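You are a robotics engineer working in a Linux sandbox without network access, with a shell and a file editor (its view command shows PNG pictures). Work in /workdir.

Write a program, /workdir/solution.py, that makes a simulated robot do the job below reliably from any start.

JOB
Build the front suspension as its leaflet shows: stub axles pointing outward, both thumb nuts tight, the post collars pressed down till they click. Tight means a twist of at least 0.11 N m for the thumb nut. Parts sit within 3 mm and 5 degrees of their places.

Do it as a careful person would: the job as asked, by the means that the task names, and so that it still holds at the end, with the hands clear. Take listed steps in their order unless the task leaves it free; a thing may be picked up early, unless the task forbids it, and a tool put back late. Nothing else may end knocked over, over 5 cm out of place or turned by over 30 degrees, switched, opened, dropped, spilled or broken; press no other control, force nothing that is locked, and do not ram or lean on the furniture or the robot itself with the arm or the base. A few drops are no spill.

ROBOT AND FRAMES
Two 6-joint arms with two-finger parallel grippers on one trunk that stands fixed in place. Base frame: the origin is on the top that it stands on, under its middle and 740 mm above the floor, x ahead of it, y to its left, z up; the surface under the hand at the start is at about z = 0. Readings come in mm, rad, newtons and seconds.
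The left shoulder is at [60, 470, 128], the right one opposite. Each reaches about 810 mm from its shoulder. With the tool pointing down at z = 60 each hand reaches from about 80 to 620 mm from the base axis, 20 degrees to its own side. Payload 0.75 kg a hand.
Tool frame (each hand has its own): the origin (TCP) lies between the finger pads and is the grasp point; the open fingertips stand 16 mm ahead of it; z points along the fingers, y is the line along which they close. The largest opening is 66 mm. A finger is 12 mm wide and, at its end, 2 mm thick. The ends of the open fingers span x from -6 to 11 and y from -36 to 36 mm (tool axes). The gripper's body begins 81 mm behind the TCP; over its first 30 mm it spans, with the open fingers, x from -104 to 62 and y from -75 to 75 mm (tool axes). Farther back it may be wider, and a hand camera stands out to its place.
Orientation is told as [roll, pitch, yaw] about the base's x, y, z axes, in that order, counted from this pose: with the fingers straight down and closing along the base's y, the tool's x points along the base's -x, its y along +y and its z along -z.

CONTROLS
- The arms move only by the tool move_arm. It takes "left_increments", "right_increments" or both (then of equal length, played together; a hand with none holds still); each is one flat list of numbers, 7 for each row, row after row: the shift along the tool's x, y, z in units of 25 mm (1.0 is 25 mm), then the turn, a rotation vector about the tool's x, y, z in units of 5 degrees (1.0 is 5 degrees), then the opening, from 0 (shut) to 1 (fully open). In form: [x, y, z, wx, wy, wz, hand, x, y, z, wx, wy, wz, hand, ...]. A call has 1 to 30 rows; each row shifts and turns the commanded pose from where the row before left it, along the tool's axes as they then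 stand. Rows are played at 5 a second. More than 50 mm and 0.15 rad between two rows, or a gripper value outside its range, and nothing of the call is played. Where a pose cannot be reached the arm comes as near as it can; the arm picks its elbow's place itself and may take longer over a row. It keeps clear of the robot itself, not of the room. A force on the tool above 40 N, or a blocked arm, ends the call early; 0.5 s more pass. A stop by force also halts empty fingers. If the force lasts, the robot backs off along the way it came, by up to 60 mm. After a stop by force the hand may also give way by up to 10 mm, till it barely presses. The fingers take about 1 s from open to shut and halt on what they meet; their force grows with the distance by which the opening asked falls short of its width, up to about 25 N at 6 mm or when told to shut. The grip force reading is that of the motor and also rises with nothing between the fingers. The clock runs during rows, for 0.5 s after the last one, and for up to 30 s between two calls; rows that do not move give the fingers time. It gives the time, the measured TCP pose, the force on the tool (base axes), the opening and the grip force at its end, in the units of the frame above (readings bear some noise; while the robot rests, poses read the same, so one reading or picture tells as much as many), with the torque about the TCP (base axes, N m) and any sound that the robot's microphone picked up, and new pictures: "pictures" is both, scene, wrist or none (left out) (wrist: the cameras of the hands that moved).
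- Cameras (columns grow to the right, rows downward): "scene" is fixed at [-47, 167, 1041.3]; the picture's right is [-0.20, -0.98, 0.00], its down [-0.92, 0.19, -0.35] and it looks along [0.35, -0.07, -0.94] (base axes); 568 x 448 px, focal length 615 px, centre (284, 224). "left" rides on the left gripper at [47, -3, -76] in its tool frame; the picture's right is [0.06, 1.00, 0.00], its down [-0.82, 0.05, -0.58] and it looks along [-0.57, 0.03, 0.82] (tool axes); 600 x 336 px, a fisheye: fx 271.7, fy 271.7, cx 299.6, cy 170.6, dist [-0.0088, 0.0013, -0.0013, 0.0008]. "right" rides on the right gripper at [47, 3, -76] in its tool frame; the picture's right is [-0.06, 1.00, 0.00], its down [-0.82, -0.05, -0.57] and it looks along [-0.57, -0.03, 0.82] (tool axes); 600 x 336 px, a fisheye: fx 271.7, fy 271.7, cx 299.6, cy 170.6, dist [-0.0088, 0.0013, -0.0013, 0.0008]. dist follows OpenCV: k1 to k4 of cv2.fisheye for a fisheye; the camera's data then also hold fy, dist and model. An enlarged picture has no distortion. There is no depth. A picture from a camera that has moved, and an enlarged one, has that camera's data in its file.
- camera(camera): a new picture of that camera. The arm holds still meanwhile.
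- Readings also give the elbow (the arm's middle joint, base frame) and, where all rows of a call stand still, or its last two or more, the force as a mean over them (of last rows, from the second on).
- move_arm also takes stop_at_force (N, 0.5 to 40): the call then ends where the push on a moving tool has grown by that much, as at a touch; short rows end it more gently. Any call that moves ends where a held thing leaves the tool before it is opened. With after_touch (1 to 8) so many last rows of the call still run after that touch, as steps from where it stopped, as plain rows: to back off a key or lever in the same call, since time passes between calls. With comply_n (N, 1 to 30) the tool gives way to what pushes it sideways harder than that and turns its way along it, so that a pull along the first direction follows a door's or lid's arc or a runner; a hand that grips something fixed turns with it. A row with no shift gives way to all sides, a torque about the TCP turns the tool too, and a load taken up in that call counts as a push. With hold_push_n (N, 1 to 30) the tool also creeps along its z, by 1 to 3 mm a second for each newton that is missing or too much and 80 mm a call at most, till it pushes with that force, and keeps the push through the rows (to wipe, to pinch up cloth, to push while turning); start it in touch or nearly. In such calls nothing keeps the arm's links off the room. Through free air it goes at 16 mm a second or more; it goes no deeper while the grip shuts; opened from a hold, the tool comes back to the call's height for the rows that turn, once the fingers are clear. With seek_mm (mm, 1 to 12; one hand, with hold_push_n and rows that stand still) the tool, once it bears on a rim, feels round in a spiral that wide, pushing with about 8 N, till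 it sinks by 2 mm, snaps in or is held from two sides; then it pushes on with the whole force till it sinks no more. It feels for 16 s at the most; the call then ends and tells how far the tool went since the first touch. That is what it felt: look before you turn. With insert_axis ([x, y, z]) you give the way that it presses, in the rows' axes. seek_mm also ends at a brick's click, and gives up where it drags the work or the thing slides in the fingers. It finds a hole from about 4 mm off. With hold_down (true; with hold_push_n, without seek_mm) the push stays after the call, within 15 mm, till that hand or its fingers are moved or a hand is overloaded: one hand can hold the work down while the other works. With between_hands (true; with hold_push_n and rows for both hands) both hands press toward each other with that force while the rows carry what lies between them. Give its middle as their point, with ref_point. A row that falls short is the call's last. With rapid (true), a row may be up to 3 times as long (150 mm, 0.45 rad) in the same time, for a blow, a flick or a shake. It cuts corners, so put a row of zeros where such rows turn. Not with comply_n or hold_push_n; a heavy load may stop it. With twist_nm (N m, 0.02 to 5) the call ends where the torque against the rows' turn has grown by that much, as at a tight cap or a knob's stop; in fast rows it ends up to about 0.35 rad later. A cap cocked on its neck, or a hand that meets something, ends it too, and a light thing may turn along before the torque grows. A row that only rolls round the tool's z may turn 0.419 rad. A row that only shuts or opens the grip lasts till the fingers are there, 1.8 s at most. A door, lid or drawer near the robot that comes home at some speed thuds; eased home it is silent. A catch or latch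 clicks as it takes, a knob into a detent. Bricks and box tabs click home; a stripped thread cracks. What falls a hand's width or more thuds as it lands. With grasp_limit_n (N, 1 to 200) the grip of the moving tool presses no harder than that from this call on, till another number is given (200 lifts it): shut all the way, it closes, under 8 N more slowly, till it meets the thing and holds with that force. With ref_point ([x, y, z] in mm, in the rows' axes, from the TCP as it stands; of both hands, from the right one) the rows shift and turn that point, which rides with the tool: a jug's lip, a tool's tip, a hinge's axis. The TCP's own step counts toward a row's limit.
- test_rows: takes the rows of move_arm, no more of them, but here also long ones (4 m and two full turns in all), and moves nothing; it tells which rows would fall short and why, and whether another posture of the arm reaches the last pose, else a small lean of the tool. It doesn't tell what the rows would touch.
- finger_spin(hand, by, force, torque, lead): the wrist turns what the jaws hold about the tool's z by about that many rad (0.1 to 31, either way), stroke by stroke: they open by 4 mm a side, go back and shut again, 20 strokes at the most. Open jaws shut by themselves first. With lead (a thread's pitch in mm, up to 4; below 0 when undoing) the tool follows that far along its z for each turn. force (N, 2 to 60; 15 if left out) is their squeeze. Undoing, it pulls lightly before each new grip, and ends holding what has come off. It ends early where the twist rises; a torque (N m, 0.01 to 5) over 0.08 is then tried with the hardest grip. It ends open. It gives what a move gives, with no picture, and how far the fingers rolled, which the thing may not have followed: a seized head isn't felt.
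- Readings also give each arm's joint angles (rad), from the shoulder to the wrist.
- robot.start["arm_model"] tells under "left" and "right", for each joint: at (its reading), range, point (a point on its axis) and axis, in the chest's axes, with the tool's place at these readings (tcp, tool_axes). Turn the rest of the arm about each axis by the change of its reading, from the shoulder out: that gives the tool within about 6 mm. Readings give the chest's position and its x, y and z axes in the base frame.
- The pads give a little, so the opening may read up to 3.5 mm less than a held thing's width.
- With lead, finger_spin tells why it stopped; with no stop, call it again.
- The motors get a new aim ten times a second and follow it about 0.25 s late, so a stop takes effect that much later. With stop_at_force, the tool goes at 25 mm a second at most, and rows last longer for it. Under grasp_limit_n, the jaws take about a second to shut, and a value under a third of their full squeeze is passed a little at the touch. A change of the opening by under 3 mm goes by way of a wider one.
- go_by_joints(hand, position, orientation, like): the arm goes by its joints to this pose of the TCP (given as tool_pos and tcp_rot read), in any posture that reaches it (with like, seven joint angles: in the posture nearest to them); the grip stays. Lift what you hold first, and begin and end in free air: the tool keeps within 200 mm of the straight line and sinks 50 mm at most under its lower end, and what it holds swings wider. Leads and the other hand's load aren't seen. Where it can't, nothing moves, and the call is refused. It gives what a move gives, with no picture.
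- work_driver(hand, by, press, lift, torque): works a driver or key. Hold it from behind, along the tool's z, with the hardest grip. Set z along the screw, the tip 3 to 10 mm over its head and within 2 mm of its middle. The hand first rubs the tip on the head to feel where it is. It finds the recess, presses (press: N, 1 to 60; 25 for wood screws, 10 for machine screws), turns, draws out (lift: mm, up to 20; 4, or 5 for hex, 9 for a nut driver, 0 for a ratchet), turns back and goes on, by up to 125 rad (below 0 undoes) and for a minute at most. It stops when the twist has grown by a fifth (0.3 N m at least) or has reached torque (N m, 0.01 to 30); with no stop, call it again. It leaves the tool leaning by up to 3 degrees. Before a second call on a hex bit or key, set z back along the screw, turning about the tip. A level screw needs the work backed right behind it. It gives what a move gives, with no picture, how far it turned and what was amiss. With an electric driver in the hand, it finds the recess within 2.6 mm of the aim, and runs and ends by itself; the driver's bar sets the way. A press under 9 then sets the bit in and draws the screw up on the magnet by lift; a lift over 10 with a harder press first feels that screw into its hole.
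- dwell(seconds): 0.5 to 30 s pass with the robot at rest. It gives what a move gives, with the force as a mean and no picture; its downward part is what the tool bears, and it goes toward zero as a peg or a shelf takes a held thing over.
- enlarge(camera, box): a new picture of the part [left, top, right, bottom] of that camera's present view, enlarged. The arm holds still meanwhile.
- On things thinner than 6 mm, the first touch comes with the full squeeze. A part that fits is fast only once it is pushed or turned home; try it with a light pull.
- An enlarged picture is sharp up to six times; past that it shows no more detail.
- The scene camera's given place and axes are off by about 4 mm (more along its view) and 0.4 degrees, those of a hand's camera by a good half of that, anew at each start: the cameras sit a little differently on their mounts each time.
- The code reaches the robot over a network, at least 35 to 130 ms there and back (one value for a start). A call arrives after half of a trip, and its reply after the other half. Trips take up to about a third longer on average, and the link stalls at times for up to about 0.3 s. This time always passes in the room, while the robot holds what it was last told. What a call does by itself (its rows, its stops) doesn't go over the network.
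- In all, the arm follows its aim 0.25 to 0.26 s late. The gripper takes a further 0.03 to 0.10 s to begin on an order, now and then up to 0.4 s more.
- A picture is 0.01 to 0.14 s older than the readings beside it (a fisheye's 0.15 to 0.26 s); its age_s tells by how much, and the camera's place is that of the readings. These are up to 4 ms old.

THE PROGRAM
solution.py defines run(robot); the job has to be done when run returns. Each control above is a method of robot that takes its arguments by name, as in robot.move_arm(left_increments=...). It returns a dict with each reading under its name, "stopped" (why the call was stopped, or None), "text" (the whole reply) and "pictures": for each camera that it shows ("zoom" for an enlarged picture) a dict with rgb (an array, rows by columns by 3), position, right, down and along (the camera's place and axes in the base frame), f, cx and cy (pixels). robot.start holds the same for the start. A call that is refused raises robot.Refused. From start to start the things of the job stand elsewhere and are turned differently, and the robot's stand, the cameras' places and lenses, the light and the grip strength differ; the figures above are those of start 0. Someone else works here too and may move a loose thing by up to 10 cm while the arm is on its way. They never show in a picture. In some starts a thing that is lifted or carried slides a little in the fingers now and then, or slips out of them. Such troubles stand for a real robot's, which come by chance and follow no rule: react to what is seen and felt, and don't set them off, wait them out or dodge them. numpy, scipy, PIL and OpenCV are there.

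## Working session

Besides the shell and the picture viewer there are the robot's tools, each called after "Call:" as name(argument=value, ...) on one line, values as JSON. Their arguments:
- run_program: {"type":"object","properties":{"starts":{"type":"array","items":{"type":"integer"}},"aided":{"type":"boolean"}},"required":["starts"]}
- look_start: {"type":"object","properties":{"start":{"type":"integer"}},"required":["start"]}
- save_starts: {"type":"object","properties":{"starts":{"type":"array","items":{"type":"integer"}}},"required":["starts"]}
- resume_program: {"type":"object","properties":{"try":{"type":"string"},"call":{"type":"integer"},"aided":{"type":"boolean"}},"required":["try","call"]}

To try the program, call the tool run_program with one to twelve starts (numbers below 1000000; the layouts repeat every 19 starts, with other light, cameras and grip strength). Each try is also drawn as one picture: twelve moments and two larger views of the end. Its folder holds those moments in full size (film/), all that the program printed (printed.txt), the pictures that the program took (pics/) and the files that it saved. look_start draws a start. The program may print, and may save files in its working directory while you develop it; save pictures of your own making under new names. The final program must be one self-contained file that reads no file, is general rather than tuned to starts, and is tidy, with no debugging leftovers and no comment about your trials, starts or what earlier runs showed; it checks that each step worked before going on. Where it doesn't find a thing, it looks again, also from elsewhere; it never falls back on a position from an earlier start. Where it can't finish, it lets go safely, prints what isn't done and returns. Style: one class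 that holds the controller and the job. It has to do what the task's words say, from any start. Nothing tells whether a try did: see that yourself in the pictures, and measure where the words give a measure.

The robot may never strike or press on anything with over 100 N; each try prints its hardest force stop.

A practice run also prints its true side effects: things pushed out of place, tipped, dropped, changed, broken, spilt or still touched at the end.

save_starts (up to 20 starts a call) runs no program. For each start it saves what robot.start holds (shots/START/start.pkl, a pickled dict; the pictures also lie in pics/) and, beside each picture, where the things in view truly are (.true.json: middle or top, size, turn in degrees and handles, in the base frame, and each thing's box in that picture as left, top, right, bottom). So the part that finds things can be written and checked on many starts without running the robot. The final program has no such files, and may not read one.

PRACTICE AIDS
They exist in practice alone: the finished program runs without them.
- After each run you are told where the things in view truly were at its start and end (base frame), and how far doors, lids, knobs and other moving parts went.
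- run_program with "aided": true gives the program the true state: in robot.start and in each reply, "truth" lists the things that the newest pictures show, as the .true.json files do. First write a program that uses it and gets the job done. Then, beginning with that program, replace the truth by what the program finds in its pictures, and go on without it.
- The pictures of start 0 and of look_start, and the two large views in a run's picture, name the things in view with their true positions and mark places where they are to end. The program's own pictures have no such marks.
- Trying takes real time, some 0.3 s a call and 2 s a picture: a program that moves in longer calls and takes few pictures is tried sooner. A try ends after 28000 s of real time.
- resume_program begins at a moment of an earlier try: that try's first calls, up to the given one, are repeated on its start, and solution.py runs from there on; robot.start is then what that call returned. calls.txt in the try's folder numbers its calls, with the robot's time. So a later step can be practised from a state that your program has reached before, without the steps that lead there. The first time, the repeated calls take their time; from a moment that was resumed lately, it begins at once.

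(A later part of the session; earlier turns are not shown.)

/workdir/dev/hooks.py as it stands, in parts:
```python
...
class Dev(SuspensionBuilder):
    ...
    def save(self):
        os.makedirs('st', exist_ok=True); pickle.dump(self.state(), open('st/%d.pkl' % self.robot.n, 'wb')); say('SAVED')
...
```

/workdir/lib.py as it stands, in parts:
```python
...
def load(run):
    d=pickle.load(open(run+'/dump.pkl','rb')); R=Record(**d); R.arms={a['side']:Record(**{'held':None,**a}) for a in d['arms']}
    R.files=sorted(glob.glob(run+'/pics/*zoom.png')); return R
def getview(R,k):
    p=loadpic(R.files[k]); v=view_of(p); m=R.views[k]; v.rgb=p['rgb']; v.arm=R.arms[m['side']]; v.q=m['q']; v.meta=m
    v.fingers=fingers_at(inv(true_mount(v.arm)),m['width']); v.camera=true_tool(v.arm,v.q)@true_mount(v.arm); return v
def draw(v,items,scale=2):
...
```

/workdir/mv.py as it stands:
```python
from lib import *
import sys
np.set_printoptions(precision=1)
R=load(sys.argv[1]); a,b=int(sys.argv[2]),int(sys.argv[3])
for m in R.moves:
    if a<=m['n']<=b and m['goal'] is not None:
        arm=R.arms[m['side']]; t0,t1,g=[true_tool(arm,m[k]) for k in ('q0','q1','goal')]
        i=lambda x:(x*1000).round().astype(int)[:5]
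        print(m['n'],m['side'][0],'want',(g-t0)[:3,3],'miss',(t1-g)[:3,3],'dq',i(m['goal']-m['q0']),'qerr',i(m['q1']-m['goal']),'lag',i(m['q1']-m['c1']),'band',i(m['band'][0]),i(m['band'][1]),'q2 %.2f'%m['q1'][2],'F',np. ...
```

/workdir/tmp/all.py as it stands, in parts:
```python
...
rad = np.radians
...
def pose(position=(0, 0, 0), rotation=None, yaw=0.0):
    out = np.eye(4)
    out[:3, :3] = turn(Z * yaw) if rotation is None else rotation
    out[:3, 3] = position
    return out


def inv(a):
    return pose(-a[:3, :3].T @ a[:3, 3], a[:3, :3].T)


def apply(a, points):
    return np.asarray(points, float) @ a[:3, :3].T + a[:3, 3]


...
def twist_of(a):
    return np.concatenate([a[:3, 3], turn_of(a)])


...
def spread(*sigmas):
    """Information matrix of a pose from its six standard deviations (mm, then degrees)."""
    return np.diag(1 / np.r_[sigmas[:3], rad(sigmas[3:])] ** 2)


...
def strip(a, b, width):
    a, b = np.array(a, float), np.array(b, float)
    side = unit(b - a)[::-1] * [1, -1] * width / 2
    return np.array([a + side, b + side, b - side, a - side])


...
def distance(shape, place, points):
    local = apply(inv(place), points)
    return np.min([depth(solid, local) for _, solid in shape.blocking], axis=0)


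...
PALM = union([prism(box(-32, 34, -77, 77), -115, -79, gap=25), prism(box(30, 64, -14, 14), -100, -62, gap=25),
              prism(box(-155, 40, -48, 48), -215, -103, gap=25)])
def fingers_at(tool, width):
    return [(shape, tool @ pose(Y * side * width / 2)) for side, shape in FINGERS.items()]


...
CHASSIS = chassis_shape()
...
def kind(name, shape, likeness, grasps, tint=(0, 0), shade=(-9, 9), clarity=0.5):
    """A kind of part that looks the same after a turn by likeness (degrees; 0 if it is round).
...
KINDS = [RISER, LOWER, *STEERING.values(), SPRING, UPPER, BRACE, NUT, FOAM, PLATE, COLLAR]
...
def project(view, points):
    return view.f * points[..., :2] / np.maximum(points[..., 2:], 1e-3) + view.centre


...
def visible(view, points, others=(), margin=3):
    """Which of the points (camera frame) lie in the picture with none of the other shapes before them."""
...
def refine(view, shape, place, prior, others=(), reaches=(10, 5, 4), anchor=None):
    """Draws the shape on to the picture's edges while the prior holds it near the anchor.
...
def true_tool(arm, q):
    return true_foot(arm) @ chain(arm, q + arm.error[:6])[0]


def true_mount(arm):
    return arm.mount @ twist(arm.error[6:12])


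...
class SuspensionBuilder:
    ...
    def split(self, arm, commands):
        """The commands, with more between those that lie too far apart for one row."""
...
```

View /workdir/runs/022_start46/film.png

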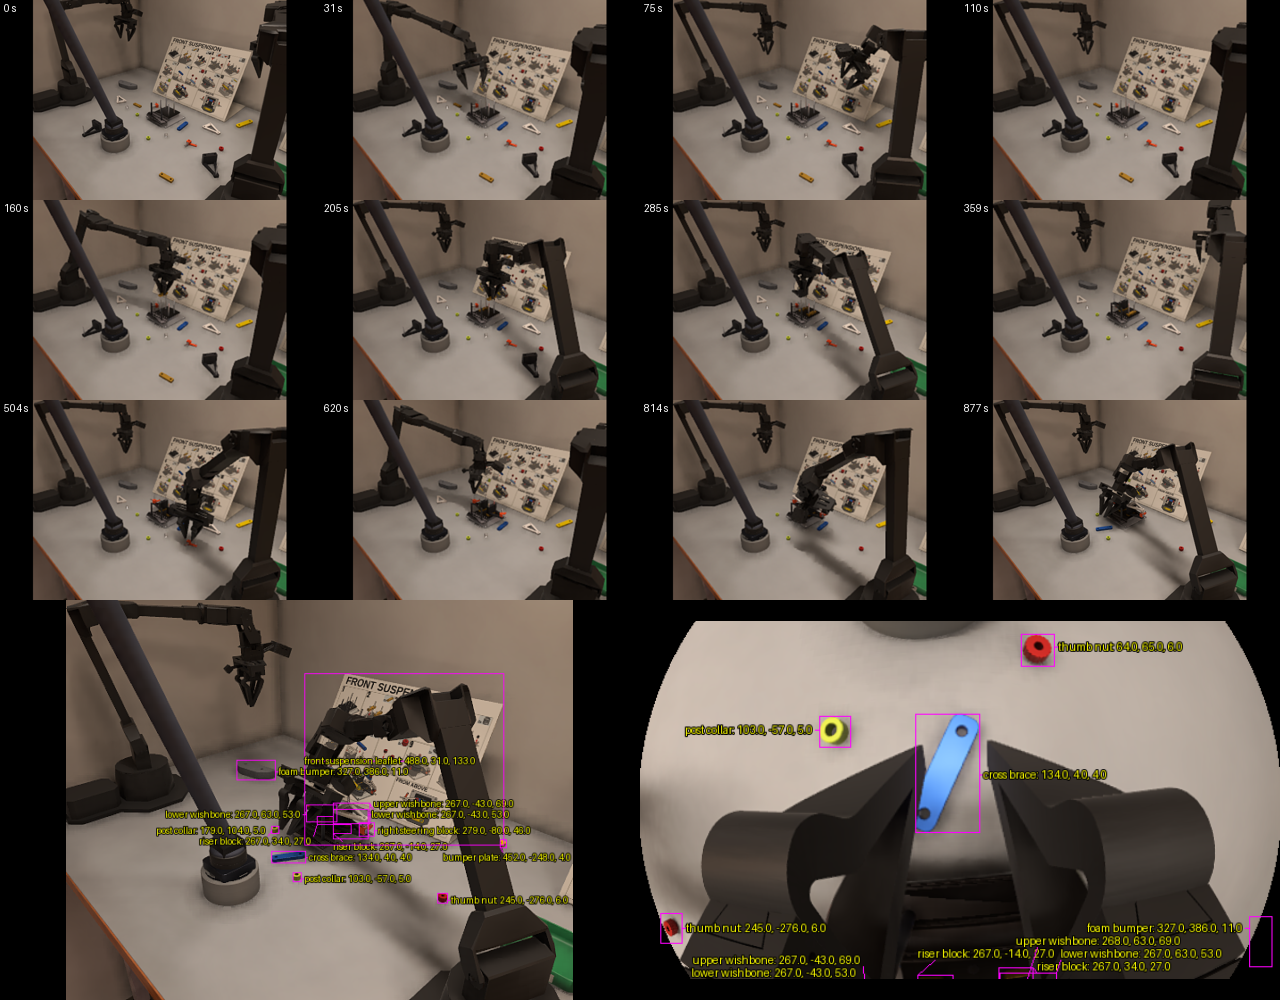

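```bash
cd /workdir && cat > st1.py <<'E'
from lib import *
import sys
R=load(sys.argv[1]); name=sys.argv[2]; K={k.name:k for k in KINDS}; kind=K[name]
tiles=[]
for k,m in enumerate(R.views):
    P=[p for n,p,f in m['parts'] if n==name and f]
    if not P: continue
    arm=R.arms[m['side']]; cam=true_tool(arm,m['q'])@true_mount(arm)
    v=getview(R,k)
    pl=inv(cam)@P[0]
    oth=v.fingers+[(K[n].shape,inv(cam)@p) for n,p,f in m['parts'] if f and n!=name]
    vis=visible(v,apply(pl,kind.shape.cloud),oth).mean()
    if vis<0.3: continue
    fits=[refine(v,kind.shape,pl@pose(yaw=rad(a)),spread(.5,.5,.5,.5,.5,5),oth,(7,5,4)) for a in range(-24,25,6)]
    f=max(fits,key=lambda f:f.quality)
    print(k,m['call'],m['side'],'vis %.2f q %.2f n %.0f'%(vis,f.quality,f.count),twist_of(inv(pl)@f.place)*[1,1,1,57,57,57])
    im=draw(v,[(kind.shape,pl,oth)],1); c=project(v,apply(pl,kind.shape.middle)); r=int(35*v.f/pl[2,3])
    t=cv2.getRectSubPix(im,(2*r,2*r),tuple(map(float,c))); t=cv2.resize(t,(260,260)); cv2.putText(t,str(k),(5,20),0,.7,(255,255,0),2); tiles.append(t)
while len(tiles)%5: tiles.append(tiles[0]*0)
Image.fromarray(np.vstack([np.hstack(tiles[i:i+5]) for i in range(0,len(tiles),5)])).save('tmp/o.png')
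E
python st1.py runs/022_start50 "left steering block"; cp tmp/o.png tmp/o1.png;  python st1.py runs/022_start52 "right steering block"
```

```text
56 221 right vis 0.64 q 0.47 n 363 [-0.47 -0.5  -0.91  0.12  0.02  0.31]
63 260 left vis 0.52 q 0.55 n 326 [-0.52  0.01  0.02 -0.19 -0.16 -0.79]
64 262 left vis 0.31 q 0.13 n 187 [-0.11 -0.05 -0.14  0.26 -0.15  0.05]
65 269 left vis 0.76 q 0.21 n 344 [  0.     0.06  -0.43   0.15  -0.27 -16.16]
73 311 left vis 0.48 q 0.29 n 266 [ -0.06   0.08  -0.22   0.03   0.03 -15.21]
74 313 left vis 0.33 q 0.36 n 190 [ -0.16  -0.17  -0.12  -0.15   0.14 -15.33]
75 320 left vis 0.64 q 0.20 n 311 [  0.07  -0.28   0.02   0.03   0.04 -15.06]
88 347 right vis 0.88 q 0.53 n 449 [-0.6   0.08  0.05  0.22 -0.08 -7.4 ]
89 349 right vis 0.41 q 0.27 n 211 [-0.19  0.06 -0.15  0.14  0.21 -7.22]
90 357 right vis 0.43 q 0.24 n 220 [ 0.11 -0.15 -0.12  0.3   0.12 -6.95]
91 368 right vis 0.67 q 0.44 n 332 [-0.11  0.19 -0.37  1.1  -0.16 -7.27]
104 430 left vis 0.36 q 0.55 n 163 [-0.42  0.6  -0.49  0.09 -0.27 -7.31]
105 438 left vis 0.36 q 0.57 n 168 [-0.63  0.61 -0.56  0.09 -0.29 -7.37]
106 446 left vis 0.39 q 0.55 n 174 [-0.5   0.72 -0.59  0.05 -0.29 -7.38]
107 454 left vis 0.34 q 0.57 n 159 [-0.49  0.61 -0.53  0.07 -0.28 -7.4 ]
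108 462 left vis 0.36 q 0.55 n 162 [-0.43  0.51 -0.47  0.13 -0.27 -7.42]
109 470 left vis 0.37 q 0.56 n 165 [-0.61  0.6  -0.57  0.09 -0.3  -7.43]
110 478 left vis 0.36 q 0.54 n 163 [-0.59  0.54 -0.53  0.17 -0.28 -7.29]
111 490 left vis 0.32 q 0.35 n 177 [-0.28  0.87 -0.62  0.22 -0.06 -7.2 ]
```

```bash
cd /workdir && cat det.py | head -40; cat > col1.py <<'E'
from lib import *
import sys
K={k.name:k for k in KINDS}
for run in sys.argv[1:]:
    R=load(run)
    stops=[int(l.split()[2][1:]) for l in open(run+'/log.txt') if 'passed its limit' in l]
    for n in stops[:14]:
        m=[m for m in R.moves if m['n']<=n][-1]; V=[v for v in R.views if v['call']<=n][-1]
        arm=R.arms[m['side']]; t=true_tool(arm,m['q1']); g=true_tool(arm,m['goal']); t0=true_tool(arm,m['q0'])
        cl=np.concatenate([apply(p,K[nm].shape.cloud) for nm,p,f in V['parts'] if f]+[apply(R.chassis,CHASSIS.cloud)])
        out=[]
        for T in (t,g):
            d=distance(PALM,T,cl); k=d.argmin()
            df=min(distance(s,p,cl).min() for s,p in fingers_at(T,25))
            out+=['palm %.0f'%d[k],apply(inv(T),cl[k]).round(),'fing %.0f'%df]
        print(n,m['side'],'from',t0[:3,3].round(),'at',t[:3,3].round(),'goal',g[:3,3].round(),*out,'F',m['F'])
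E
python col1.py runs/022_start46 runs/022_start45
```

```text
from lib import *
import sys,time
def truth(s):
    T={}
    for c in ('scene','left','right'):
        for t in json.load(open(f'shots/{s%19}/pics/000_{c}.true.json'))['things']: T[tuple(t['centre'])]=t
    return list(T.values())
def builder(R):
    b=SuspensionBuilder.__new__(SuspensionBuilder); b.arms=[R.arms['left'],R.arms['right']]; b.chassis=R.chassis; b.parts=[]; b.strays=[]; b.note=lambda *a:None; b.leaflets=[(LEAFLET if s else LEAFLET_ZONE,p) for s,p in R.leaf] if hasattr(R,'leaf') else [(LEAFLET_ZONE,pose(R.chassis[:3,3]+(130,y,0))) for y in LEAFLET_SIDES]; return b
if __name__=='__main__':
  out=[]
  for run in sys.argv[2:]:
    R=load(run); T=truth(int(run.split('start')[1])); b=builder(R); t0=time.time()
    for k,m in enumerate(R.views):
        if m['tag']!='survey': continue
        v=getview(R,k); cam=v.camera
        for pts in patches(v,cam,v.fingers+b.fixtures(cam)):
            c,r=cv2.minEnclosingCircle(pts[:,:2].astype(np.float32)); c=np.array(c)
            t=min(T,key=lambda t:norm(c-t['centre'][:2])); d=norm(c-t['centre'][:2]); name=t['name'] if d<22 else '?'
            res=[]
            for kd in KINDS:
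                sh=kd.shape; size=cv2.minEnclosingCircle(sh.corners[:,:2].astype(np.float32))
                if not (0.6*size[1]<r<size[1]+0.6*sh.middle[2]*2+8): continue
                G=[pose((*c,0),yaw=y)@pose((-size[0][0],-size[0][1],0)) for y in rad(np.arange(0,kd.likeness or 1,7.5))]
                f=hunt(v,cam,sh,G,spread(20,20,1,.3,.3,20),6+0.5*sh.middle[2]*2+max(0,r-size[1]))
                vis=visible(v,apply(f.place,sh.cloud),v.fingers+b.fixtures(cam)).mean()
                res.append((kd.name,f.quality,vis,tint_of(v,sh,f.place),cam@f.place))
            out.append((run,k,name,c,r,len(pts),res))
    print(run,time.time()-t0,flush=True)
  pickle.dump(out,open(sys.argv[1],'wb'))
394 right from [248. -89.  79.] at [246. -83.  78.] goal [246. -90.  27.] palm 56 [-26. -68. -13.] fing -0 palm 20 [  3. -74. -59.] fing 4 F [-3.7, -7.1, 5.4]
395 right from [246. -83.  78.] at [247. -85.  64.] goal [246. -90.  27.] palm 50 [-22. -70. -29.] fing 1 palm 20 [  3. -74. -59.] fing 4 F [0.8, -0.4, -5.1]
409 right from [248. -88.  79.] at [246. -82.  77.] goal [246. -90.  27.] palm 55 [-25. -68. -12.] fing 0 palm 20 [  3. -74. -59.] fing 4 F [-4.0, -5.3, 6.5]
410 right from [246. -82.  77.] at [246. -83.  78.] goal [246. -90.  27.] palm 55 [-25. -69. -12.] fing -0 palm 20 [  3. -74. -59.] fing 4 F [-4.5, -4.2, 6.9]
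411 right from [246. -83.  78.] at [246. -82.  77.] goal [246. -90.  27.] palm 55 [-25. -68. -12.] fing 0 palm 20 [  3. -74. -59.] fing 4 F [-4.2, -3.7, 6.1]
412 right from [246. -82.  77.] at [246. -82.  77.] goal [246. -90.  17.] palm 56 [-26. -67. -12.] fing 0 palm 12 [  9. -74. -67.] fing 7 F [-4.1, -4.6, 6.8]
413 right from [246. -82.  77.] at [246. -84.  77.] goal [246. -90.  17.] palm 57 [-27. -68. -12.] fing -0 palm 12 [  9. -74. -67.] fing 7 F [-4.2, -4.8, 6.9]
414 right from [246. -84.  77.] at [246. -82.  77.] goal [246. -90.  17.] palm 56 [-26. -67. -12.] fing 0 palm 12 [  9. -74. -67.] fing 7 F [-4.2, -3.9, 6.7]
433 right from [245. -91.  41.] at [144.   8.  68.] goal [141.   0.  31.] palm 5 [-107.  -17.  -98.] fing 22 palm -29 [ -85.  -13. -132.] fing 3 F [0.5, -0.3, -0.5]
435 right from [144.   8.  68.] at [144.  10.  69.] goal [141.   0.  15.] palm 6 [-107.  -16.  -97.] fing 23 palm -36 [ -74.  -12. -140.] fing -3 F [-2.0, -5.4, -0.5]
250 right from [366. -82.  47.] at [366. -82.  48.] goal [366. -83.  22.] palm 44 [ 22.  -4. -18.] fing -1 palm 23 [ 37.  -5. -39.] fing 1 F [-4.7, -4.9, 5.6]
251 right from [366. -82.  48.] at [368. -82.  48.] goal [366. -83.  22.] palm 44 [ 22.  -6. -18.] fing -1 palm 23 [ 37.  -5. -39.] fing 1 F [-0.2, -2.2, 4.8]
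252 right from [368. -82.  48.] at [366. -81.  47.] goal [366. -83.  22.] palm 43 [ 21.  -3. -19.] fing -0 palm 23 [ 37.  -5. -39.] fing 1 F [-3.2, -4.8, 6.2]
293 right from [372. -78.  54.] at [373. -75.  55.] goal [367. -79.  24.] palm 45 [-11.   8. -17.] fing -1 palm 40 [-32.   5. -39.] fing 1 F [-3.6, -4.1, 5.0]
294 right from [373. -75.  55.] at [374. -75.  56.] goal [367. -79.  24.] palm 45 [-10.   9. -17.] fing -0 palm 40 [-32.   5. -39.] fing 1 F [2.1, -0.7, 5.4]
295 right from [374. -75.  56.] at [374. -74.  55.] goal [367. -79.  24.] palm 44 [-10.   9. -18.] fing -0 palm 40 [-32.   5. -39.] fing 1 F [-3.9, -4.6, 5.2]
336 right from [368. -77.  51.] at [369. -77.  52.] goal [367. -79.  24.] palm 45 [-15.   5. -17.] fing -1 palm 40 [-32.   5. -39.] fing 1 F [-5.5, -5.2, 5.2]
337 right from [369. -77.  52.] at [367. -77.  52.] goal [367. -79.  24.] palm 45 [-15.   4. -18.] fing -0 palm 40 [-32.   5. -39.] fing 1 F [-5.8, -5.4, 5.1]
338 right from [367. -77.  52.] at [367. -76.  51.] goal [367. -79.  24.] palm 45 [-15.   4. -17.] fing -1 palm 40 [-32.   5. -39.] fing 1 F [-4.5, -4.1, 6.0]
558 right from [366. -81.  49.] at [367. -81.  49.] goal [366. -83.  22.] palm 45 [ 21.  -5. -17.] fing -1 palm 23 [ 37.  -5. -39.] fing 1 F [-4.5, -5.8, 5.0]
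559 right from [367. -81.  49.] at [366. -81.  49.] goal [366. -83.  22.] palm 45 [ 21.  -4. -17.] fing -1 palm 23 [ 37.  -5. -39.] fing 1 F [-3.5, -5.0, 3.5]
560 right from [366. -81.  49.] at [368. -82.  49.] goal [366. -83.  22.] palm 45 [ 21.  -6. -17.] fing -1 palm 23 [ 37.  -5. -39.] fing 1 F [-3.1, -5.5, 5.3]
603 right from [367. -77.  50.] at [368. -78.  51.] goal [367. -79.  24.] palm 46 [-15.   5. -16.] fing -1 palm 40 [-32.   5. -39.] fing 1 F [-3.5, -5.9, 5.9]
604 right from [368. -78.  51.] at [366. -77.  50.] goal [367. -79.  24.] palm 45 [-15.   3. -17.] fing -1 palm 40 [-32.   5. -39.] fing 1 F [-4.5, -5.3, 6.2]
```

```bash
cd /workdir && ls runs/022_start46/film; python -c "
from PIL import Image
import glob
f=sorted(glob.glob('runs/022_start46/film/*'))
ims=[Image.open(x).convert('RGB') for x in f[8:12]]
print(ims[0].size)
w,h=ims[0].size
o=Image.new('RGB',(2*w,2*h))
for k,i in enumerate(ims): o.paste(i,(k%2*w,k//2*h))
o.save('tmp/o.png')"
```

```text
00_0s.png
01_31s.png
02_75s.png
03_110s.png
04_160s.png
05_205s.png
06_285s.png
07_359s.png
08_504s.png
09_620s.png
10_814s.png
11_877s.png
(640, 400)
```

```bash
cd /workdir && grep -n "LOST\|SOUND\|STOP\|GAVE\|surveyed" runs/022_start*/log.txt | grep -v "start45\|torque grew\|snap" | cut -c1-230; grep -n -A70 "plan thumb nut" runs/022_start56/log.txt | cut -c1-200 | head -90
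```

```text
runs/022_start38/log.txt:3: 124  38 c47 v20 surveyed; missing []
runs/022_start39/log.txt:3: 279 104 c104 v45 surveyed; missing []
runs/022_start39/log.txt:39: 393 108 c170 v53 GAVE UP the riser block does not go down to its seat
runs/022_start39/log.txt:42: 398 108 c173 v54 STOP move_arm stopped in row 12 (left hand): the force on the tool passed its limit at 40 N (the readings are from after the stop); the commanded pose is now the measured one []
runs/022_start42/log.txt:3: 140  50 c52 v23 surveyed; missing []
runs/022_start42/log.txt:33: 224  54 c99 v34 LOST LookupError('the lower wishbone is not where it was') [276.39 -54.46  90.46]
runs/022_start42/log.txt:34: 311  89 c135 v48 surveyed; missing []
runs/022_start42/log.txt:48: 361  93 c156 v54 LOST LookupError('the lower wishbone is not where it was') [ 21.14 271.2   97.57]
runs/022_start42/log.txt:49: 370  98 c160 v55 surveyed; missing []
runs/022_start42/log.txt:275:1445 142 c740 v138 SOUND ['heard: pop'] {}
runs/022_start46/log.txt:3: 135  42 c48 v21 surveyed; missing []
runs/022_start46/log.txt:53: 312  52 c142 v41 LOST LookupError('the lower wishbone is not where it was') [ 163.24 -263.34   99.38]
runs/022_start46/log.txt:54: 370  77 c167 v52 surveyed; missing []
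runs/022_start46/log.txt:165: 776 102 c394 v97 STOP move_arm stopped in row 5 (right hand): the force on the tool passed its limit at 47 N (the readings are from after the stop); the commanded pose is now the measured one []
runs/022_start46/log.txt:166: 778 102 c395 v97 STOP move_arm stopped in row 6 (right hand): the force on the tool passed its limit at 40 N (the readings are from after the stop); the commanded pose is now the measured one []
runs/022_start46/log.txt:168: 787 102 c400 v97 LOST LookupError('the fingers have not closed on the cross brace') [245.75 -87.09  26.44]
runs/022_start46/log.txt:169: 804 111 c406 v99 surveyed; missing []
runs/022_start46/log.txt:172: 816 112 c409 v100 STOP move_arm stopped in row 5 (right hand): the force on the tool passed its limit at 49 N (the readings are from after the stop); the commanded pose is now the measured one []
runs/022_start46/log.txt:173: 818 112 c410 v100 STOP move_arm stopped in row 5 (right hand): the force on the tool passed its limit at 40 N (the readings are from after the stop); the commanded pose is now the measured one []
runs/022_start46/log.txt:174: 819 112 c411 v100 STOP move_arm stopped in row 5 (right hand): the force on the tool passed its limit at 43 N (the readings are from after the stop); the commanded pose is now the measured one []
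runs/022_start46/log.txt:175: 821 112 c412 v100 STOP move_arm stopped in row 6 (right hand): the force on the tool passed its limit at 41 N (the readings are from after the stop); the commanded pose is now the measured one []
runs/022_start46/log.txt:176: 822 112 c413 v100 STOP move_arm stopped in row 4 (right hand): the force on the tool passed its limit at 40 N (the readings are from after the stop); the commanded pose is now the measured one []
runs/022_start46/log.txt:177: 824 112 c414 v100 STOP move_arm stopped in row 5 (right hand): the force on the tool passed its limit at 43 N (the readings are from after the stop); the commanded pose is now the measured one []
runs/022_start46/log.txt:179: 825 112 c415 v100 LOST LookupError('the fingers have not closed on the cross brace') [244.39 -80.29  77.31]
runs/022_start46/log.txt:180: 841 121 c421 v102 surveyed; missing []
runs/022_start46/log.txt:185: 873 123 c433 v104 STOP move_arm stopped in row 9 (right hand): the force on the tool passed its limit at 47 N (the readings are from after the stop); the commanded pose is now the measured one []
runs/022_start46/log.txt:187: 875 123 c435 v105 STOP move_arm stopped in row 9 (right hand): the force on the tool passed its limit at 45 N (the readings are from after the stop); the commanded pose is now the measured one []
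runs/022_start49/log.txt:3: 230  75 c84 v36 surveyed; missing []
runs/022_start49/log.txt:138: 708 103 c355 v92 STOP move_arm stopped in row 10 (left hand): the held thing left the tool; the commanded pose is now the measured one []
runs/022_start49/log.txt:139: 708 103 c355 v92 SOUND ['heard: thud'] {}
runs/022_start49/log.txt:140: 708 103 c355 v92 LOST LookupError('the upper wishbone slipped out of the hand') [284.79  94.5  138.88]
runs/022_start50/log.txt:3: 128  42 c47 v20 surveyed; missing []
runs/022_start50/log.txt:156: 651  72 c358 v82 STOP move_arm None ["right hand out of reach, approached as far as the arm can: row 19 (row 19: the arm would meet the robot's body; short by 9.0 mm and 0.0 rad)"]
runs/022_start50/log.txt:158: 652  72 c360 v83 STOP move_arm None ["right hand out of reach, approached as far as the arm can: row 1 (row 1: the arm would meet the robot's body; short by 6.0 mm and 0.0 rad)"]
runs/022_start52/log.txt:3: 145  53 c56 v25 surveyed; missing []
runs/022_start52/log.txt:56: 298  60 c150 v44 LOST LookupError('the lower wishbone is not where it was') [264.16 324.23  97.63]
runs/022_start52/log.txt:57: 370  93 c181 v58 surveyed; missing []
runs/022_start55/log.txt:3: 152  53 c52 v23 surveyed; missing []
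runs/022_start55/log.txt:17: 190  55 c72 v27 STOP move_arm stopped in row 12 (left hand): the held thing left the tool; the commanded pose is now the measured one []
runs/022_start55/log.txt:18: 190  55 c72 v27 LOST LookupError('the riser block slipped out of the hand') [370.15  40.21 100.04]
runs/022_start55/log.txt:19: 232  77 c88 v33 surveyed; missing []
runs/022_start55/log.txt:37: 306  79 c128 v40 STOP move_arm stopped in row 1 (left hand): the force on the tool passed its limit at 40 N (the readings are from after the stop); the commanded pose is now the measured one []
runs/022_start55/log.txt:52: 366  81 c163 v43 GAVE UP the riser block does not go down to its seat
runs/022_start56/log.txt:3: 140  49 c51 v22 surveyed; missing []
runs/022_start56/log.txt:47: 287  57 c133 v39 LOST LookupError('the lower wishbone is not where it was') [ 113.31 -267.8   101.55]
runs/022_start56/log.txt:48: 353  91 c158 v50 surveyed; missing []
runs/022_start56/log.txt:80: 491  99 c227 v64 LOST LookupError('the right steering block is not where it was') [223.72 141.67  68.22]
runs/022_start56/log.txt:81: 499 106 c231 v65 surveyed; missing []
runs/022_start56/log.txt:182: 947 127 c479 v102 LOST LookupError('the thumb nut is not on its pins') [287.53  32.13 123.81]
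runs/022_start56/log.txt:183: 979 142 c492 v107 surveyed; missing []
runs/022_start56/log.txt:221:1242 148 c614 v117 LOST LookupError('the thumb nut is not where it was') [311.78 348.2   62.61]
runs/022_start56/log.txt:222:1250 152 c618 v118 surveyed; missing []
runs/022_start56/log.txt:225:1258 154 c620 v119 LOST LookupError('the thumb nut is not where it was') [312.65 349.47  59.86]
runs/022_start56/log.txt:226:1266 157 c624 v120 surveyed; missing []
runs/022_start56/log.txt:229:1272 159 c626 v121 LOST LookupError('the thumb nut is not where it was') [312.9  347.18  60.66]
runs/022_start56/log.txt:230:1280 162 c630 v122 surveyed; missing []
runs/022_start56/log.txt:233:1287 164 c632 v123 LOST LookupError('the thumb nut is not where it was') [315.11 350.47  60.48]
runs/022_start56/log.txt:234:1294 166 c636 v124 surveyed; missing []
runs/022_start56/log.txt:237:1300 167 c638 v125 LOST LookupError('the thumb nut is not where it was') [315.2  347.48  58.57]
runs/022_start56/log.txt:238:1307 169 c642 v126 surveyed; missing []
runs/022_start56/log.txt:241:1313 171 c644 v127 LOST LookupError('the thumb nut is not where it was') [313.44 347.34  59.88]
runs/022_start56/log.txt:242:1321 174 c648 v128 surveyed; missing []
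runs/022_start56/log.txt:245:1327 175 c650 v129 LOST LookupError('the thumb nut is not where it was') [314.01 348.3   57.48]
runs/022_start56/log.txt:246:1335 178 c654 v130 surveyed; missing []
runs/022_start56/log.txt:249:1341 179 c656 v131 LOST LookupError('the thumb nut is not where it was') [313.01 347.02  59.66]
runs/022_start56/log.txt:250:1348 181 c660 v132 surveyed; missing []
runs/022_start56/log.txt:253:1353 182 c662 v133 LOST LookupError('the thumb nut is not where it was') [313.03 347.34  59.17]
runs/022_start56/log.txt:254:1360 184 c666 v134 surveyed; missing []
runs/022_start56/log.txt:257:1366 185 c668 v135 LOST LookupError('the thumb nut is not where it was') [313.56 347.16  60.11]
runs/022_start56/log.txt:258:1373 187 c672 v136 surveyed; missing []
runs/022_start56/log.txt:259:1373 187 c672 v136 GAVE UP the thumb nut could not be brought to its seat
154: 750 124 c376 v95 plan thumb nut [ 166.51 -146.87    0.  ] right 0.00 0.00 False
155- 757 124 c378 v96 inspect thumb nut 0.39 [ 1.46 -0.16 -0.99] [-0.16  0.06  0.36 -0.01  0.11 -0.58]
156- 764 124 c383 v96 grasp 15.00 [ 0.56 -0.44  0.73 -0.17  0.02  0.19] 33.30
157- 766 125 c385 v97 grip thumb nut 0.36 109.10 [-0.2  -0.18  0.32  0.29  0.25  0.08] 15.00
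158- 771 125 c387 v98 chassis 0.68 244.38 [ 0.25 -0.14  0.47 -0.07 -0.06 -0.08]
159- 773 125 c389 v99 grip thumb nut 0.35 109.10 [ 0.18  0.02 -0.23 -0.06  0.04 -0.01] 15.00
160- 777 125 c392 v99 engage 0 0 [-0.29 -0.01  3.12]
161- 779 125 c393 v99 sink 5 [-0.01 -0.51 -4.38] [7.87, 17.26, 4.03]
162- 780 125 c394 v99 sink 2 [ 0.27 -0.29  0.21] [3.74, 6.61, 9.83]
163- 784 126 c397 v100 check thumb nut 0.35 145.20 [ 0.26 -0.06  0.27 -0.14  0.51 -0.36] [0.35 0.34] 0.14
164- 788 126 c399 v101 chassis 0.75 820.77 [-0.11 -0.03  0.25 -0.    0.05  0.  ]
165- 788 126 c399 v101 tighten right 0.00
166- 801 126 c406 v101 stroke 0 [ 0.35 -0.42  9.45] 14.60 [-0.12  0.13  9.24] -2.09 14.60 False
167- 821 126 c414 v101 stroke 1 [-0.16 -0.15  9.74] 14.60 [-0.27 -0.42  9.44] -2.09 14.60 False
168- 843 126 c424 v101 stroke 2 [-0.35  0.34  9.54] 14.60 [-0.05 -0.03 11.64] -2.09 14.60 False
169- 858 126 c433 v101 STOP move_arm stopped in row 3 (right hand): the torque grew by the amount asked; the commanded pose is now the measured one []
170- 858 126 c433 v101 seated 1.90 [ 0.21 -0.65  6.73]
171- 862 126 c434 v101 stroke 3 [ 0.3  -0.13  6.23] 14.60 [ 0.42 -0.44  7.33] 1.21 14.60 False
172- 878 126 c443 v101 stroke 4 [-0.29  1.22 11.25] 14.60 [ 1.1   0.27 10.65] -2.09 14.60 False
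173- 900 126 c453 v101 stroke 5 [ 0.28 -0.78  8.67] 15.00 [-0.14  0.55 12.46] -2.09 15.00 False
174- 923 127 c463 v101 stroke 6 [ 0.11  0.47 11.76] 15.00 [ 0.5   0.33 11.86] -2.08 15.00 False
175- 940 127 c473 v101 STOP move_arm stopped in row 3 (right hand): the torque grew by the amount asked; the commanded pose is now the measured one []
176- 940 127 c473 v101 seated 2.04 [ 0.27 -0.    8.86]
177- 942 127 c474 v101 STOP move_arm stopped in row 5 (right hand): the torque grew by the amount asked; the commanded pose is now the measured one []
178- 943 127 c475 v101 STOP move_arm stopped in row 4 (right hand): the torque grew by the amount asked; the commanded pose is now the measured one []
179- 943 127 c475 v101 more True
180- 943 127 c475 v101 stroke 7 [0.16 0.09 8.87] 4.80 [ 0.55 -0.24  8.87] 1.80 4.80 True
181- 947 127 c479 v102 check thumb nut 0.07 142.98 [-0.16  0.72  0.36 -0.41  0.07  0.34] [0.06 0.04] 0.05
182- 947 127 c479 v102 LOST LookupError('the thumb nut is not on its pins') [287.53  32.13 123.81]
183- 979 142 c492 v107 surveyed; missing []
184: 979 143 c492 v107 plan thumb nut [150.86 211.22   0.  ] left 0.00 0.00 False
185- 985 143 c494 v108 inspect thumb nut 0.39 [ 1.54 -0.18 -1.2 ] [-0.09 -0.71  0.49 -0.02  0.1   0.65]
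186- 994 143 c500 v108 grasp 14.60 [ 0.89 -0.75 -1.46  0.36 -0.    0.34] 32.80
187- 995 143 c502 v109 grip thumb nut 0.36 105.70 [ 0.09  0.05 -0.27 -0.12  0.3  -0.02] 14.60
188-1002 144 c504 v110 chassis 0.70 646.82 [ 0.04  0.46  0.44  0.1  -0.14  0.02]
189-1004 144 c506 v111 grip thumb nut 0.31 107.40 [ 0.24 -0.05 -0.52 -0.02  0.09  0.03] 14.60
190-1009 144 c510 v111 engage 0 0 [0.2  0.1  2.95]
191-1011 144 c511 v111 sink 5 [-0.3  -1.37  0.44] [1.42, -2.4, 3.35]
192-1012 144 c513 v112 grip thumb nut 0.31 107.40 [ 0.02 -0.01 -0.05  0.05  0.02  0.01] 14.60
193-1014 144 c514 v112 engage 0 0 [-0.34  0.12  1.9 ]
194-1016 144 c515 v112 sink 5 [ 0.55  0.04 -0.72] [0.69, -2.51, 5.59]
195-1017 144 c517 v113 grip thumb nut 0.34 107.40 [-0.04  0.02  0.07 -0.03 -0.02  0.05] 14.60
196-1024 144 c522 v113 engage 1.10 0.00 [0.01 0.86 2.18]
197-1026 144 c523 v113 sink 5 [-0.88 -0.61 -2.93] [0.1, -1.68, 4.29]
198-1028 144 c524 v113 sink 8 [-1.4  -0.4  -5.74] [-2.05, 1.47, 5.86]
199-1029 144 c525 v113 sink 2 [-0.28 -0.37  0.74] [-1.2, 1.39, 8.14]
200-1032 145 c528 v114 check thumb nut 0.37 144.67 [ 0.35  0.05  0.8  -0.02  0.76 -1.31] [0.36 0.36] 0.14
201-1040 145 c531 v115 chassis 0.76 594.10 [-0.07  0.04  0.41  0.02 -0.02 -0.04]
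202-1040 145 c531 v115 tighten left 0.00
203-1057 145 c540 v115 stroke 0 [-0.15 -0.03  7.72] 15.00 [0.04 0.08 7.32] -2.09 14.60 False
204-1075 145 c547 v115 stroke 1 [-0.08  0.04  8.35] 14.60 [0.33 0.33 7.77] -2.09 14.60 False
205-1097 145 c557 v115 stroke 2 [0.95 1.75 8.87] 14.60 [-1.81  0.48  8.5 ] -2.09 14.60 False
206-1120 145 c566 v115 stroke 3 [0.18 0.92 8.99] 14.60 [-0.63  0.39  8.39] -2.09 14.60 False
207-1141 145 c575 v115 stroke 4 [0.01 0.04 7.54] 14.60 [-0.1   0.23  6.95] -2.09 14.60 False
208-1159 146 c582 v115 stroke 5 [0.3  0.75 7.94] 14.60 [-0.76  0.29  7.38] -2.09 14.60 False
209-1180 146 c591 v115 stroke 6 [-0.02  0.37  7.84] 14.60 [-0.2   0.18  7.  ] -2.10 14.60 False
210-1198 146 c598 v115 stroke 7 [0.32 0.38 7.21] 14.60 [-0.1   0.13  6.75] -2.10 14.60 False
211-1220 146 c605 v115 STOP move_arm stopped in row 30 (left hand): the torque grew by the amount asked; the commanded pose is now the measured one []
212-1220 146 c605 v115 seated -2.02 [-0.55  0.29  7.98]
213-1222 146 c606 v115 STOP move_arm stopped in row 6 (left hand): the torque grew by the amount asked; the commanded pose is now the measured one []
214-1224 146 c607 v115 STOP move_arm stopped in row 5 (left hand): the torque grew by the amount asked; the commanded pose is now the measured one []
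215-1224 146 c607 v115 more True
216-1224 146 c607 v115 stroke 8 [0.28 0.76 8.63] 14.60 [-0.8   0.53  8.06] -2.34 14.60 True
217-1228 146 c611 v116 check thumb nut 0.37 144.34 [-0.12  0.14  0.36 -0.27 -0.87  0.4 ] [0.37 0.37] 0.11
218-1228 146 c611 v116 SAVED
219:1228 148 c611 v116 plan thumb nut [313.62 349.69   0.  ] left 0.00 0.00 False
220-1242 148 c614 v117 inspect thumb nut 0.14 [ 1.34 -0.13 -1.15] [-0.88 -0.81 -0.22  0.05 -0.04 -3.15]
221-1242 148 c614 v117 LOST LookupError('the thumb nut is not where it was') [311.78 348.2   62.61]
222-1250 152 c618 v118 surveyed; missing []
223:1250 153 c618 v118 plan thumb nut [314.14 348.45   0.  ] left 0.00 0.00 False
224-1258 154 c620 v119 inspect thumb nut 0.11 [ 1.29 -0.09 -1.07] [-2.07  1.01 -0.04  0.07  0.02 -3.97]
225-1258 154 c620 v119 LOST LookupError('the thumb nut is not where it was') [312.65 349.47  59.86]
226-1266 157 c624 v120 surveyed; missing []
227:1266 159 c624 v120 plan thumb nut [314.   348.52   0.  ] left 0.00 0.00 False
228-1272 159 c626 v121 inspect thumb nut 0.10 [ 1.32 -0.11 -1.11] [-1.68  0.49 -0.24  0.08 -0.01 -0.19]
229-1272 159 c626 v121 LOST LookupError('the thumb nut is not where it was') [312.9  347.18  60.66]
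230-1280 162 c630 v122 surveyed; missing []
231:1280 163 c630 v122 plan thumb nut [313.84 348.3    0.  ] left 0.00 0.00 False
232-1287 164 c632 v123 inspect thumb nut 0.12 [ 1.27 -0.11 -1.11] [-1.57  1.02  0.28 -0.04 -0.04  1.4 ]
233-1287 164 c632 v123 LOST LookupError('the thumb nut is not where it was') [315.11 350.47  60.48]
234-1294 166 c636 v124 surveyed; missing []
235:1294 166 c636 v124 plan thumb nut [314.33 348.2    0.  ] left 0.00 0.00 False
236-1300 167 c638 v125 inspect thumb nut 0.12 [ 1.28 -0.13 -1.09] [-1.93  1.65  0.12 -0.03 -0.04  2.81]
237-1300 167 c638 v125 LOST LookupError('the thumb nut is not where it was') [315.2  347.48  58.57]
238-1307 169 c642 v126 surveyed; missing []
239:1307 171 c642 v126 plan thumb nut [313.99 348.34   0.  ] left 0.00 0.00 False
240-1313 171 c644 v127 inspect thumb nut 0.11 [ 1.34 -0.11 -1.14] [-1.67  0.42 -0.22 -0.    0.03 -0.29]
241-1313 171 c644 v127 LOST LookupError('the thumb nut is not where it was') [313.44 347.34  59.88]
242-1321 174 c648 v128 surveyed; missing []
243:1321 175 c648 v128 plan thumb nut [314.02 348.13   0.  ] left 0.00 0.00 False
```

```bash
cd /workdir && sed -n '453,474p' runs/022_start56/calls.txt | cut -c1-250; python mv.py runs/022_start56 440 475; sed -n 262,290p runs/022_start42/log.txt | cut -c1-200
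```

```text
453 900.3 s move_arm
454 901.3 s move_arm
455 902.2 s move_arm
456 908.8 s move_arm
457 910.4 s move_arm
458 911.8 s move_arm
459 913.2 s move_arm
460 914.2 s move_arm
461 915.4 s move_arm
462 916.1 s move_arm
463 922.7 s move_arm
464 923.7 s move_arm
465 924.6 s move_arm
466 931.2 s move_arm
467 932.8 s move_arm
468 934.2 s move_arm
469 935.6 s move_arm
470 936.5 s move_arm
471 937.7 s move_arm
472 938.5 s move_arm
473 939.5 s move_arm
474 941.5 s move_arm
447 r want [-1.8 -1.2 -8.4] miss [-0.2  0.9  1.5] dq [ 11   8  13 -24  -4] qerr [-1 -3  0  6 -3] lag [  1 -16  -1   1  -5] band [  2 -13  -1 -11 -15] [ 6 33 25 -5 -2] q2 0.80 F [-0.2 -1.2  2.4]
448 r want [ 0.2 -0.9 -1.5] miss [-1.4 -1.7 -0. ] dq [ 1  3  0 -6  3] qerr [-1  0  1  6  9] lag [  1 -14   1   2  -6] band [  2 -13  -1 -11 -15] [ 6 33 25 -5 -2] q2 0.80 F [2.6 5.8 4.3]
449 r want [1.4 1.7 0. ] miss [-1.   0.  -0.2] dq [ 1  0 -1 -6 -9] qerr [-1  1  0  7  2] lag [  1 -13   5   3   0] band [  2 -13  -1 -11 -15] [ 6 33 25 -5 -2] q2 0.80 F [ -8.2 -17.9  -4.4]
457 r want [-0.6 -0.5 -8.9] miss [-0.8 -0.3  2.6] dq [  9   5  21 -23 -17] qerr [-3 -6  3 10  1] lag [ -1 -17   3   6  -1] band [  2 -13  -1 -11 -15] [ 6 33 25 -5 -2] q2 0.80 F [3.4 5.8 4. ]
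458 r want [ 0.8  0.3 -2.6] miss [0.3 0.3 3.1] dq [  3   6  -3 -10  -1] qerr [-3 -3 -6  7  4] lag [ -1 -16   9   2   2] band [  2 -13  -1 -11 -15] [ 6 33 25 -5 -2] q2 0.79 F [-3.2 -7.3 -0.3]
459 r want [-0.3 -0.3 -3.1] miss [0.2 0.2 2.2] dq [ 3  3  6 -7 -4] qerr [-2 -1 -5  6  4] lag [  0 -14  -6   1   2] band [  2 -13  -1 -11 -15] [ 6 33 25 -5 -2] q2 0.79 F [-0.8 -3.3  0.6]
467 r want [ -1.5  -1.2 -10.4] miss [0.9 0.4 6. ] dq [  9   3  28 -21 -19] qerr [ -5  -5 -11   9   8] lag [ -3 -10 -12   5   6] band [  2 -13  -1 -11 -15] [ 6 33 25 -5 -2] q2 0.79 F [-0.5 -2.9  0.9]
468 r want [-0.9 -0.4 -6. ] miss [0.  0.5 1.3] dq [ 5  5 11 -9 -8] qerr [-3 -2  0  9 -2] lag [ -1 -16  -1   5  -4] band [  2 -13  -1 -11 -15] [ 6 33 25 -5 -2] q2 0.80 F [-0.1 -1.4  2.8]
469 r want [-0.  -0.5 -1.3] miss [-1.  -1.3 -0.1] dq [ 3  2  0 -9  2] qerr [-3 -2  5  9  3] lag [ -1 -16   4   5  -9] band [  2 -13  -1 -11 -15] [ 6 33 25 -5 -2] q2 0.80 F [-3.9 -8.6 -0.6]
1407 140 c714 v133 sink 2 [ 0.29 -0.08  0.63] [0.98, -2.47, 9.93]
1410 140 c717 v134 check post collar 0.56 193.58 [ 0.31  0.3   1.16 -0.04 -0.08  0.22] [0.56 0.56] 0.55
1410 140 c717 v134 SAVED
1410 141 c717 v134 plan post collar [178.7 -86.3   0. ] left 0.00 0.00 False
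1415 142 c719 v135 inspect post collar 0.60 [-0.09 -1.28 -0.14] [ 0.2  -0.86  0.26 -0.09 -0.03  0.42]
1425 142 c726 v135 grasp 13.60 [-0.91  0.46  0.89 -0.18 -0.07 -0.29] 26.70
1427 142 c728 v136 grip post collar 0.60 151.20 [ 0.05 -0.1  -0.23  0.18  0.09 -0.04] 13.60
1431 142 c730 v137 chassis 0.52 131.82 [-0.48  0.13 -0.21 -0.11  0.04  0.03]
1432 142 c732 v138 grip post collar 0.66 151.20 [ 0.05  0.01 -0.14  0.02  0.02 -0.05] 13.60
1438 142 c736 v138 engage 0 0 [-0.05 -0.18  1.72]
1440 142 c737 v138 sink 5 [-0.66  0.47 -5.45] [2.36, -5.74, 4.69]
1442 142 c738 v138 SOUND ['heard: snap'] {}
1442 142 c738 v138 sink 2 [-0.29 -0.27  0.65] [3.35, -7.57, 11.93]
1445 142 c740 v138 SOUND ['heard: pop'] {}
1445 143 c741 v139 check post collar 0.53 192.94 [-0.09 -0.06  2.17  0.06 -0.11 -0.  ] [0.52 0.52] 0.53
1445 143 c741 v139 SAVED
```

```bash
cd /workdir && cat dev/x_gbj.py; cat runs/024_start55/printed.txt | cut -c1-300 | head -40; cat runs/025_start39/printed.txt | cut -c1-300 | head -40;  cat runs/025_start39/log.txt | cut -c1-300 | head -40
```

```text
def body(b):
    def lags(arm, tag):
        L = []
        q0 = reach(arm, hand_pose((330, 200 * np.sign(arm.points[1, 1]), 200), 0))
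        for k in range(3):
            qq = q0 + np.array([[0, 0, 0, 0, 0, 0], [.3, .3, -.6, 0, .3, 0], [-.5, -.3, .5, 0, -.2, 0]])[k] * [np.sign(arm.points[1, 1]) * -arm.axes[0, 2], 1, 1, 1, 1, 1]
            out = []
            for sgn in (1, -1):
                n = int(np.abs(qq - sgn * 0.1 - arm.command).max() / 0.06) + 1
                b.play(arm, b.split(arm, list(np.linspace(arm.command, qq - sgn * 0.1, n + 1)[1:]) + list(np.linspace(qq - sgn * 0.1, qq, 5))) + [qq] * 2)
                out.append((arm.q - arm.command) * 1000)
            say(tag, arm.side, 'mid', np.mean(out, 0).round(), 'half', ((out[1] - out[0]) / 2).round())
    for arm in b.arms:
        r = b.reply; say('start', r[arm.side + '_tool_pos'], r[arm.side + '_tcp_rot'])
    for arm in b.arms[:1]:
        lags(arm, 'before')
        r = b.reply; p, o = r[arm.side + '_tool_pos'], r[arm.side + '_tcp_rot']
        r = b.call('go_by_joints', hand=arm.side, position=list(p), orientation=list(o), like=list(r[arm.side + '_joint angles']))
        say('gbj', p, o, r[arm.side + '_tool_pos'], r[arm.side + '_tcp_rot'], r['stopped'], r['text'].split('\n')[0][:200])
        arm.aim = pose(p, Rotation.from_euler("xyz", o).as_matrix() @ DOWN); arm.command = solve(arm, arm.aim, arm.q)
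        b.play(arm, [arm.command] * 3); r = b.reply; say('zero', r[arm.side + '_tool_pos'], r[arm.side + '_tcp_rot'])
        lags(arm, 'after')
def run(robot): main(robot, body)
wall 46 cpu 1
302.6 [381.4, 38.7, 117.5] [0.024, 0.038, -0.002]
['stopped', 'text', '1.79 times; it has an f, cx and cy of its own', 'pictures'] None [337.2  34.2 195.1] [ 0.543   0.0537 -0.8381] 0.243
['stopped', 'text', '1.79 times; it has an f, cx and cy of its own', 'pictures'] None [337.2  34.2 195. ] [ 0.5428  0.054  -0.8382] 0.243
['stopped', 'text', '1.79 times; it has an f, cx and cy of its own', 'pictures'] None [337.2  34.2 195. ] [ 0.5428  0.054  -0.8382] 0.244
304.4 [381.6, 38.7, 117.3] [0.026, 0.039, -0.002]
None [337.4  34.1 195.2] [ 0.5431  0.0537 -0.838 ]cat: runs/025_start39/log.txt: No such file or directory
```

```bash
cd /workdir && cat runs/024_start55/log.txt | cut -c1-400; cat runs/023_start*/log.txt | cut -c1-300
```

```text
   0   1 c0 v-1 start [396.6, 470.0, 248.8] [0.002, 0.009, 0.003]
   0   1 c0 v-1 start [395.8, -368.5, 252.5] [-0.005, 0.007, 0.0]
   7   1 c2 v-1 before left mid [  7.   9.   4. -14.  -2.   5.] half [ 1. 19.  2.  3.  5.  2.]
  14   1 c4 v-1 before left mid [  9.  15.   7. -15.  -2.   6.] half [ 3. 18.  6.  1.  4.  5.]
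  23   1 c6 v-1 before left mid [ 5.  2.  3. -8. -2.  7.] half [ 4. 13.  8.  2. -1.  7.]
  23   1 c7 v-1 gbj [326.7, 390.3, 144.9] [0.021, 0.012, 0.503] [327.1, 390.3, 145.0] [0.019, 0.011, 0.503] None time_s: 23.4
  25   1 c8 v-1 zero [326.9, 390.4, 144.7] [0.021, 0.012, 0.503]
  32   1 c10 v-1 after left mid [ 1. 15. 10. -0.  2.  2.] half [ 2. 13. 10.  3.  1.  2.]
  39   1 c12 v-1 after left mid [-0. 23. 10.  2. -3.  1.] half [ 0. 18.  6.  4.  3.  2.]
  47   1 c14 v-1 after left mid [-3. 15.  6.  1. -2. -2.] half [ 1.  9. 10.  2.  1.  4.]
   0   1 c0 v-1 start [335.5, 114.2, 251.1] [0.012, 0.007, 0.0]
   0   1 c0 v-1 start [306.0, -178.6, 251.8] [-0.011, 0.005, 0.002]
   0   1 c0 v-1 start [396.4, 469.6, 248.2] [0.002, 0.009, 0.002]
   0   1 c0 v-1 start [386.1, -329.2, 252.8] [-0.002, 0.01, 0.002]
   0   1 c0 v-1 start [396.6, 470.0, 248.8] [0.002, 0.009, 0.003]
   0   1 c0 v-1 start [395.8, -368.5, 252.5] [-0.005, 0.007, 0.0]
```

```bash
cd /workdir && cat > gr.py <<'E'
import sys,re,numpy as np,collections
np.set_printoptions(precision=2,suppress=True,linewidth=200)
Q=collections.defaultdict(list)
for f in sys.argv[1:]:
    last=None
    for l in open(f):
        m=re.search(r' grip ([a-z ]+) ([\d.]+) ([\d.]+) \[(.*)\] ([\d.]+)',l)
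        if ' grasp ' in l: last=None
        if m:
            v=np.array(m[4].split(),float); q=float(m[2]); Q[m[1]].append(q)
            if abs(v[:3]).max()>1.4 or abs(v[3:]).max()>2.5 or (last and q<0.72*last): print(f.split('/')[1],l.strip()[:150],last)
            last=q
for k,v in Q.items(): print(k,len(v),np.percentile(v,[0,5,50,100]))
E
python gr.py runs/014*/log.txt runs/022*/log.txt
```

```text
022_start38 470  57 c240 v61 grip kingpin spring 0.29 99.34 [-0.58 -0.02  0.03 -0.45 -4.2   0.07] 10.70 None
022_start38 476  57 c244 v63 grip kingpin spring 0.36 99.34 [-0.03  0.02 -0.16  0.36 -2.91  0.  ] 10.70 0.29
022_start39 395 108 c172 v54 grip riser block 0.11 184.29 [-0.65 -0.03  0.06  0.01 -6.56  0.19] 5.50 None
022_start42 399 100 c172 v58 grip lower wishbone 0.61 300.87 [-2.02 -0.01  3.07  0.08  0.67 -0.29] 13.30 0.7
022_start46 395  78 c179 v54 grip lower wishbone 0.52 442.39 [-0.68 -0.09  1.43  0.06 -0.3   0.47] 13.20 None
022_start46 614  90 c306 v78 grip kingpin spring 0.37 103.68 [-0.05 -0.04 -0.3  -0.16 -3.45  0.03] 11.00 None
022_start46 648  93 c326 v83 grip kingpin spring 0.37 101.64 [-0.55 -0.17 -0.25  0.65 -2.91  0.02] 11.00 None
022_start49 642  99 c317 v86 grip upper wishbone 0.55 302.93 [ 0.4   0.    2.46 -0.52  1.45  0.01] 13.30 0.5
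022_start50 483  60 c258 v62 grip kingpin spring 0.41 99.34 [-0.72 -0.    0.11  0.61 -3.11 -0.01] 10.80 None
022_start52 601 105 c318 v82 grip kingpin spring 0.31 96.45 [-0.25 -0.01  1.14 -0.21 -2.67 -0.01] 10.60 None
022_start52 1292 130 c695 v134 grip foam bumper 0.57 306.09 [ 0.08 -0.04  5.04  0.22  1.36  0.14] 41.00 0.57
022_start56 605 113 c292 v77 grip kingpin spring 0.45 95.60 [-0.72 -0.12  0.3  -0.47 -3.06 -0.01] 10.50 None
riser block 49 [0.11 0.54 0.62 0.73]
lower wishbone 48 [0.43 0.44 0.52 0.7 ]
left steering block 24 [0.35 0.37 0.45 0.53]
right steering block 25 [0.41 0.42 0.46 0.54]
kingpin spring 30 [0.29 0.3  0.41 0.51]
upper wishbone 40 [0.4  0.46 0.52 0.63]
cross brace 16 [0.51 0.53 0.62 0.85]
thumb nut 22 [0.23 0.24 0.31 0.36]
foam bumper 10 [0.56 0.56 0.6  0.63]
bumper plate 11 [0.56 0.56 0.61 0.66]
post collar 17 [0.5  0.52 0.58 0.69]
```

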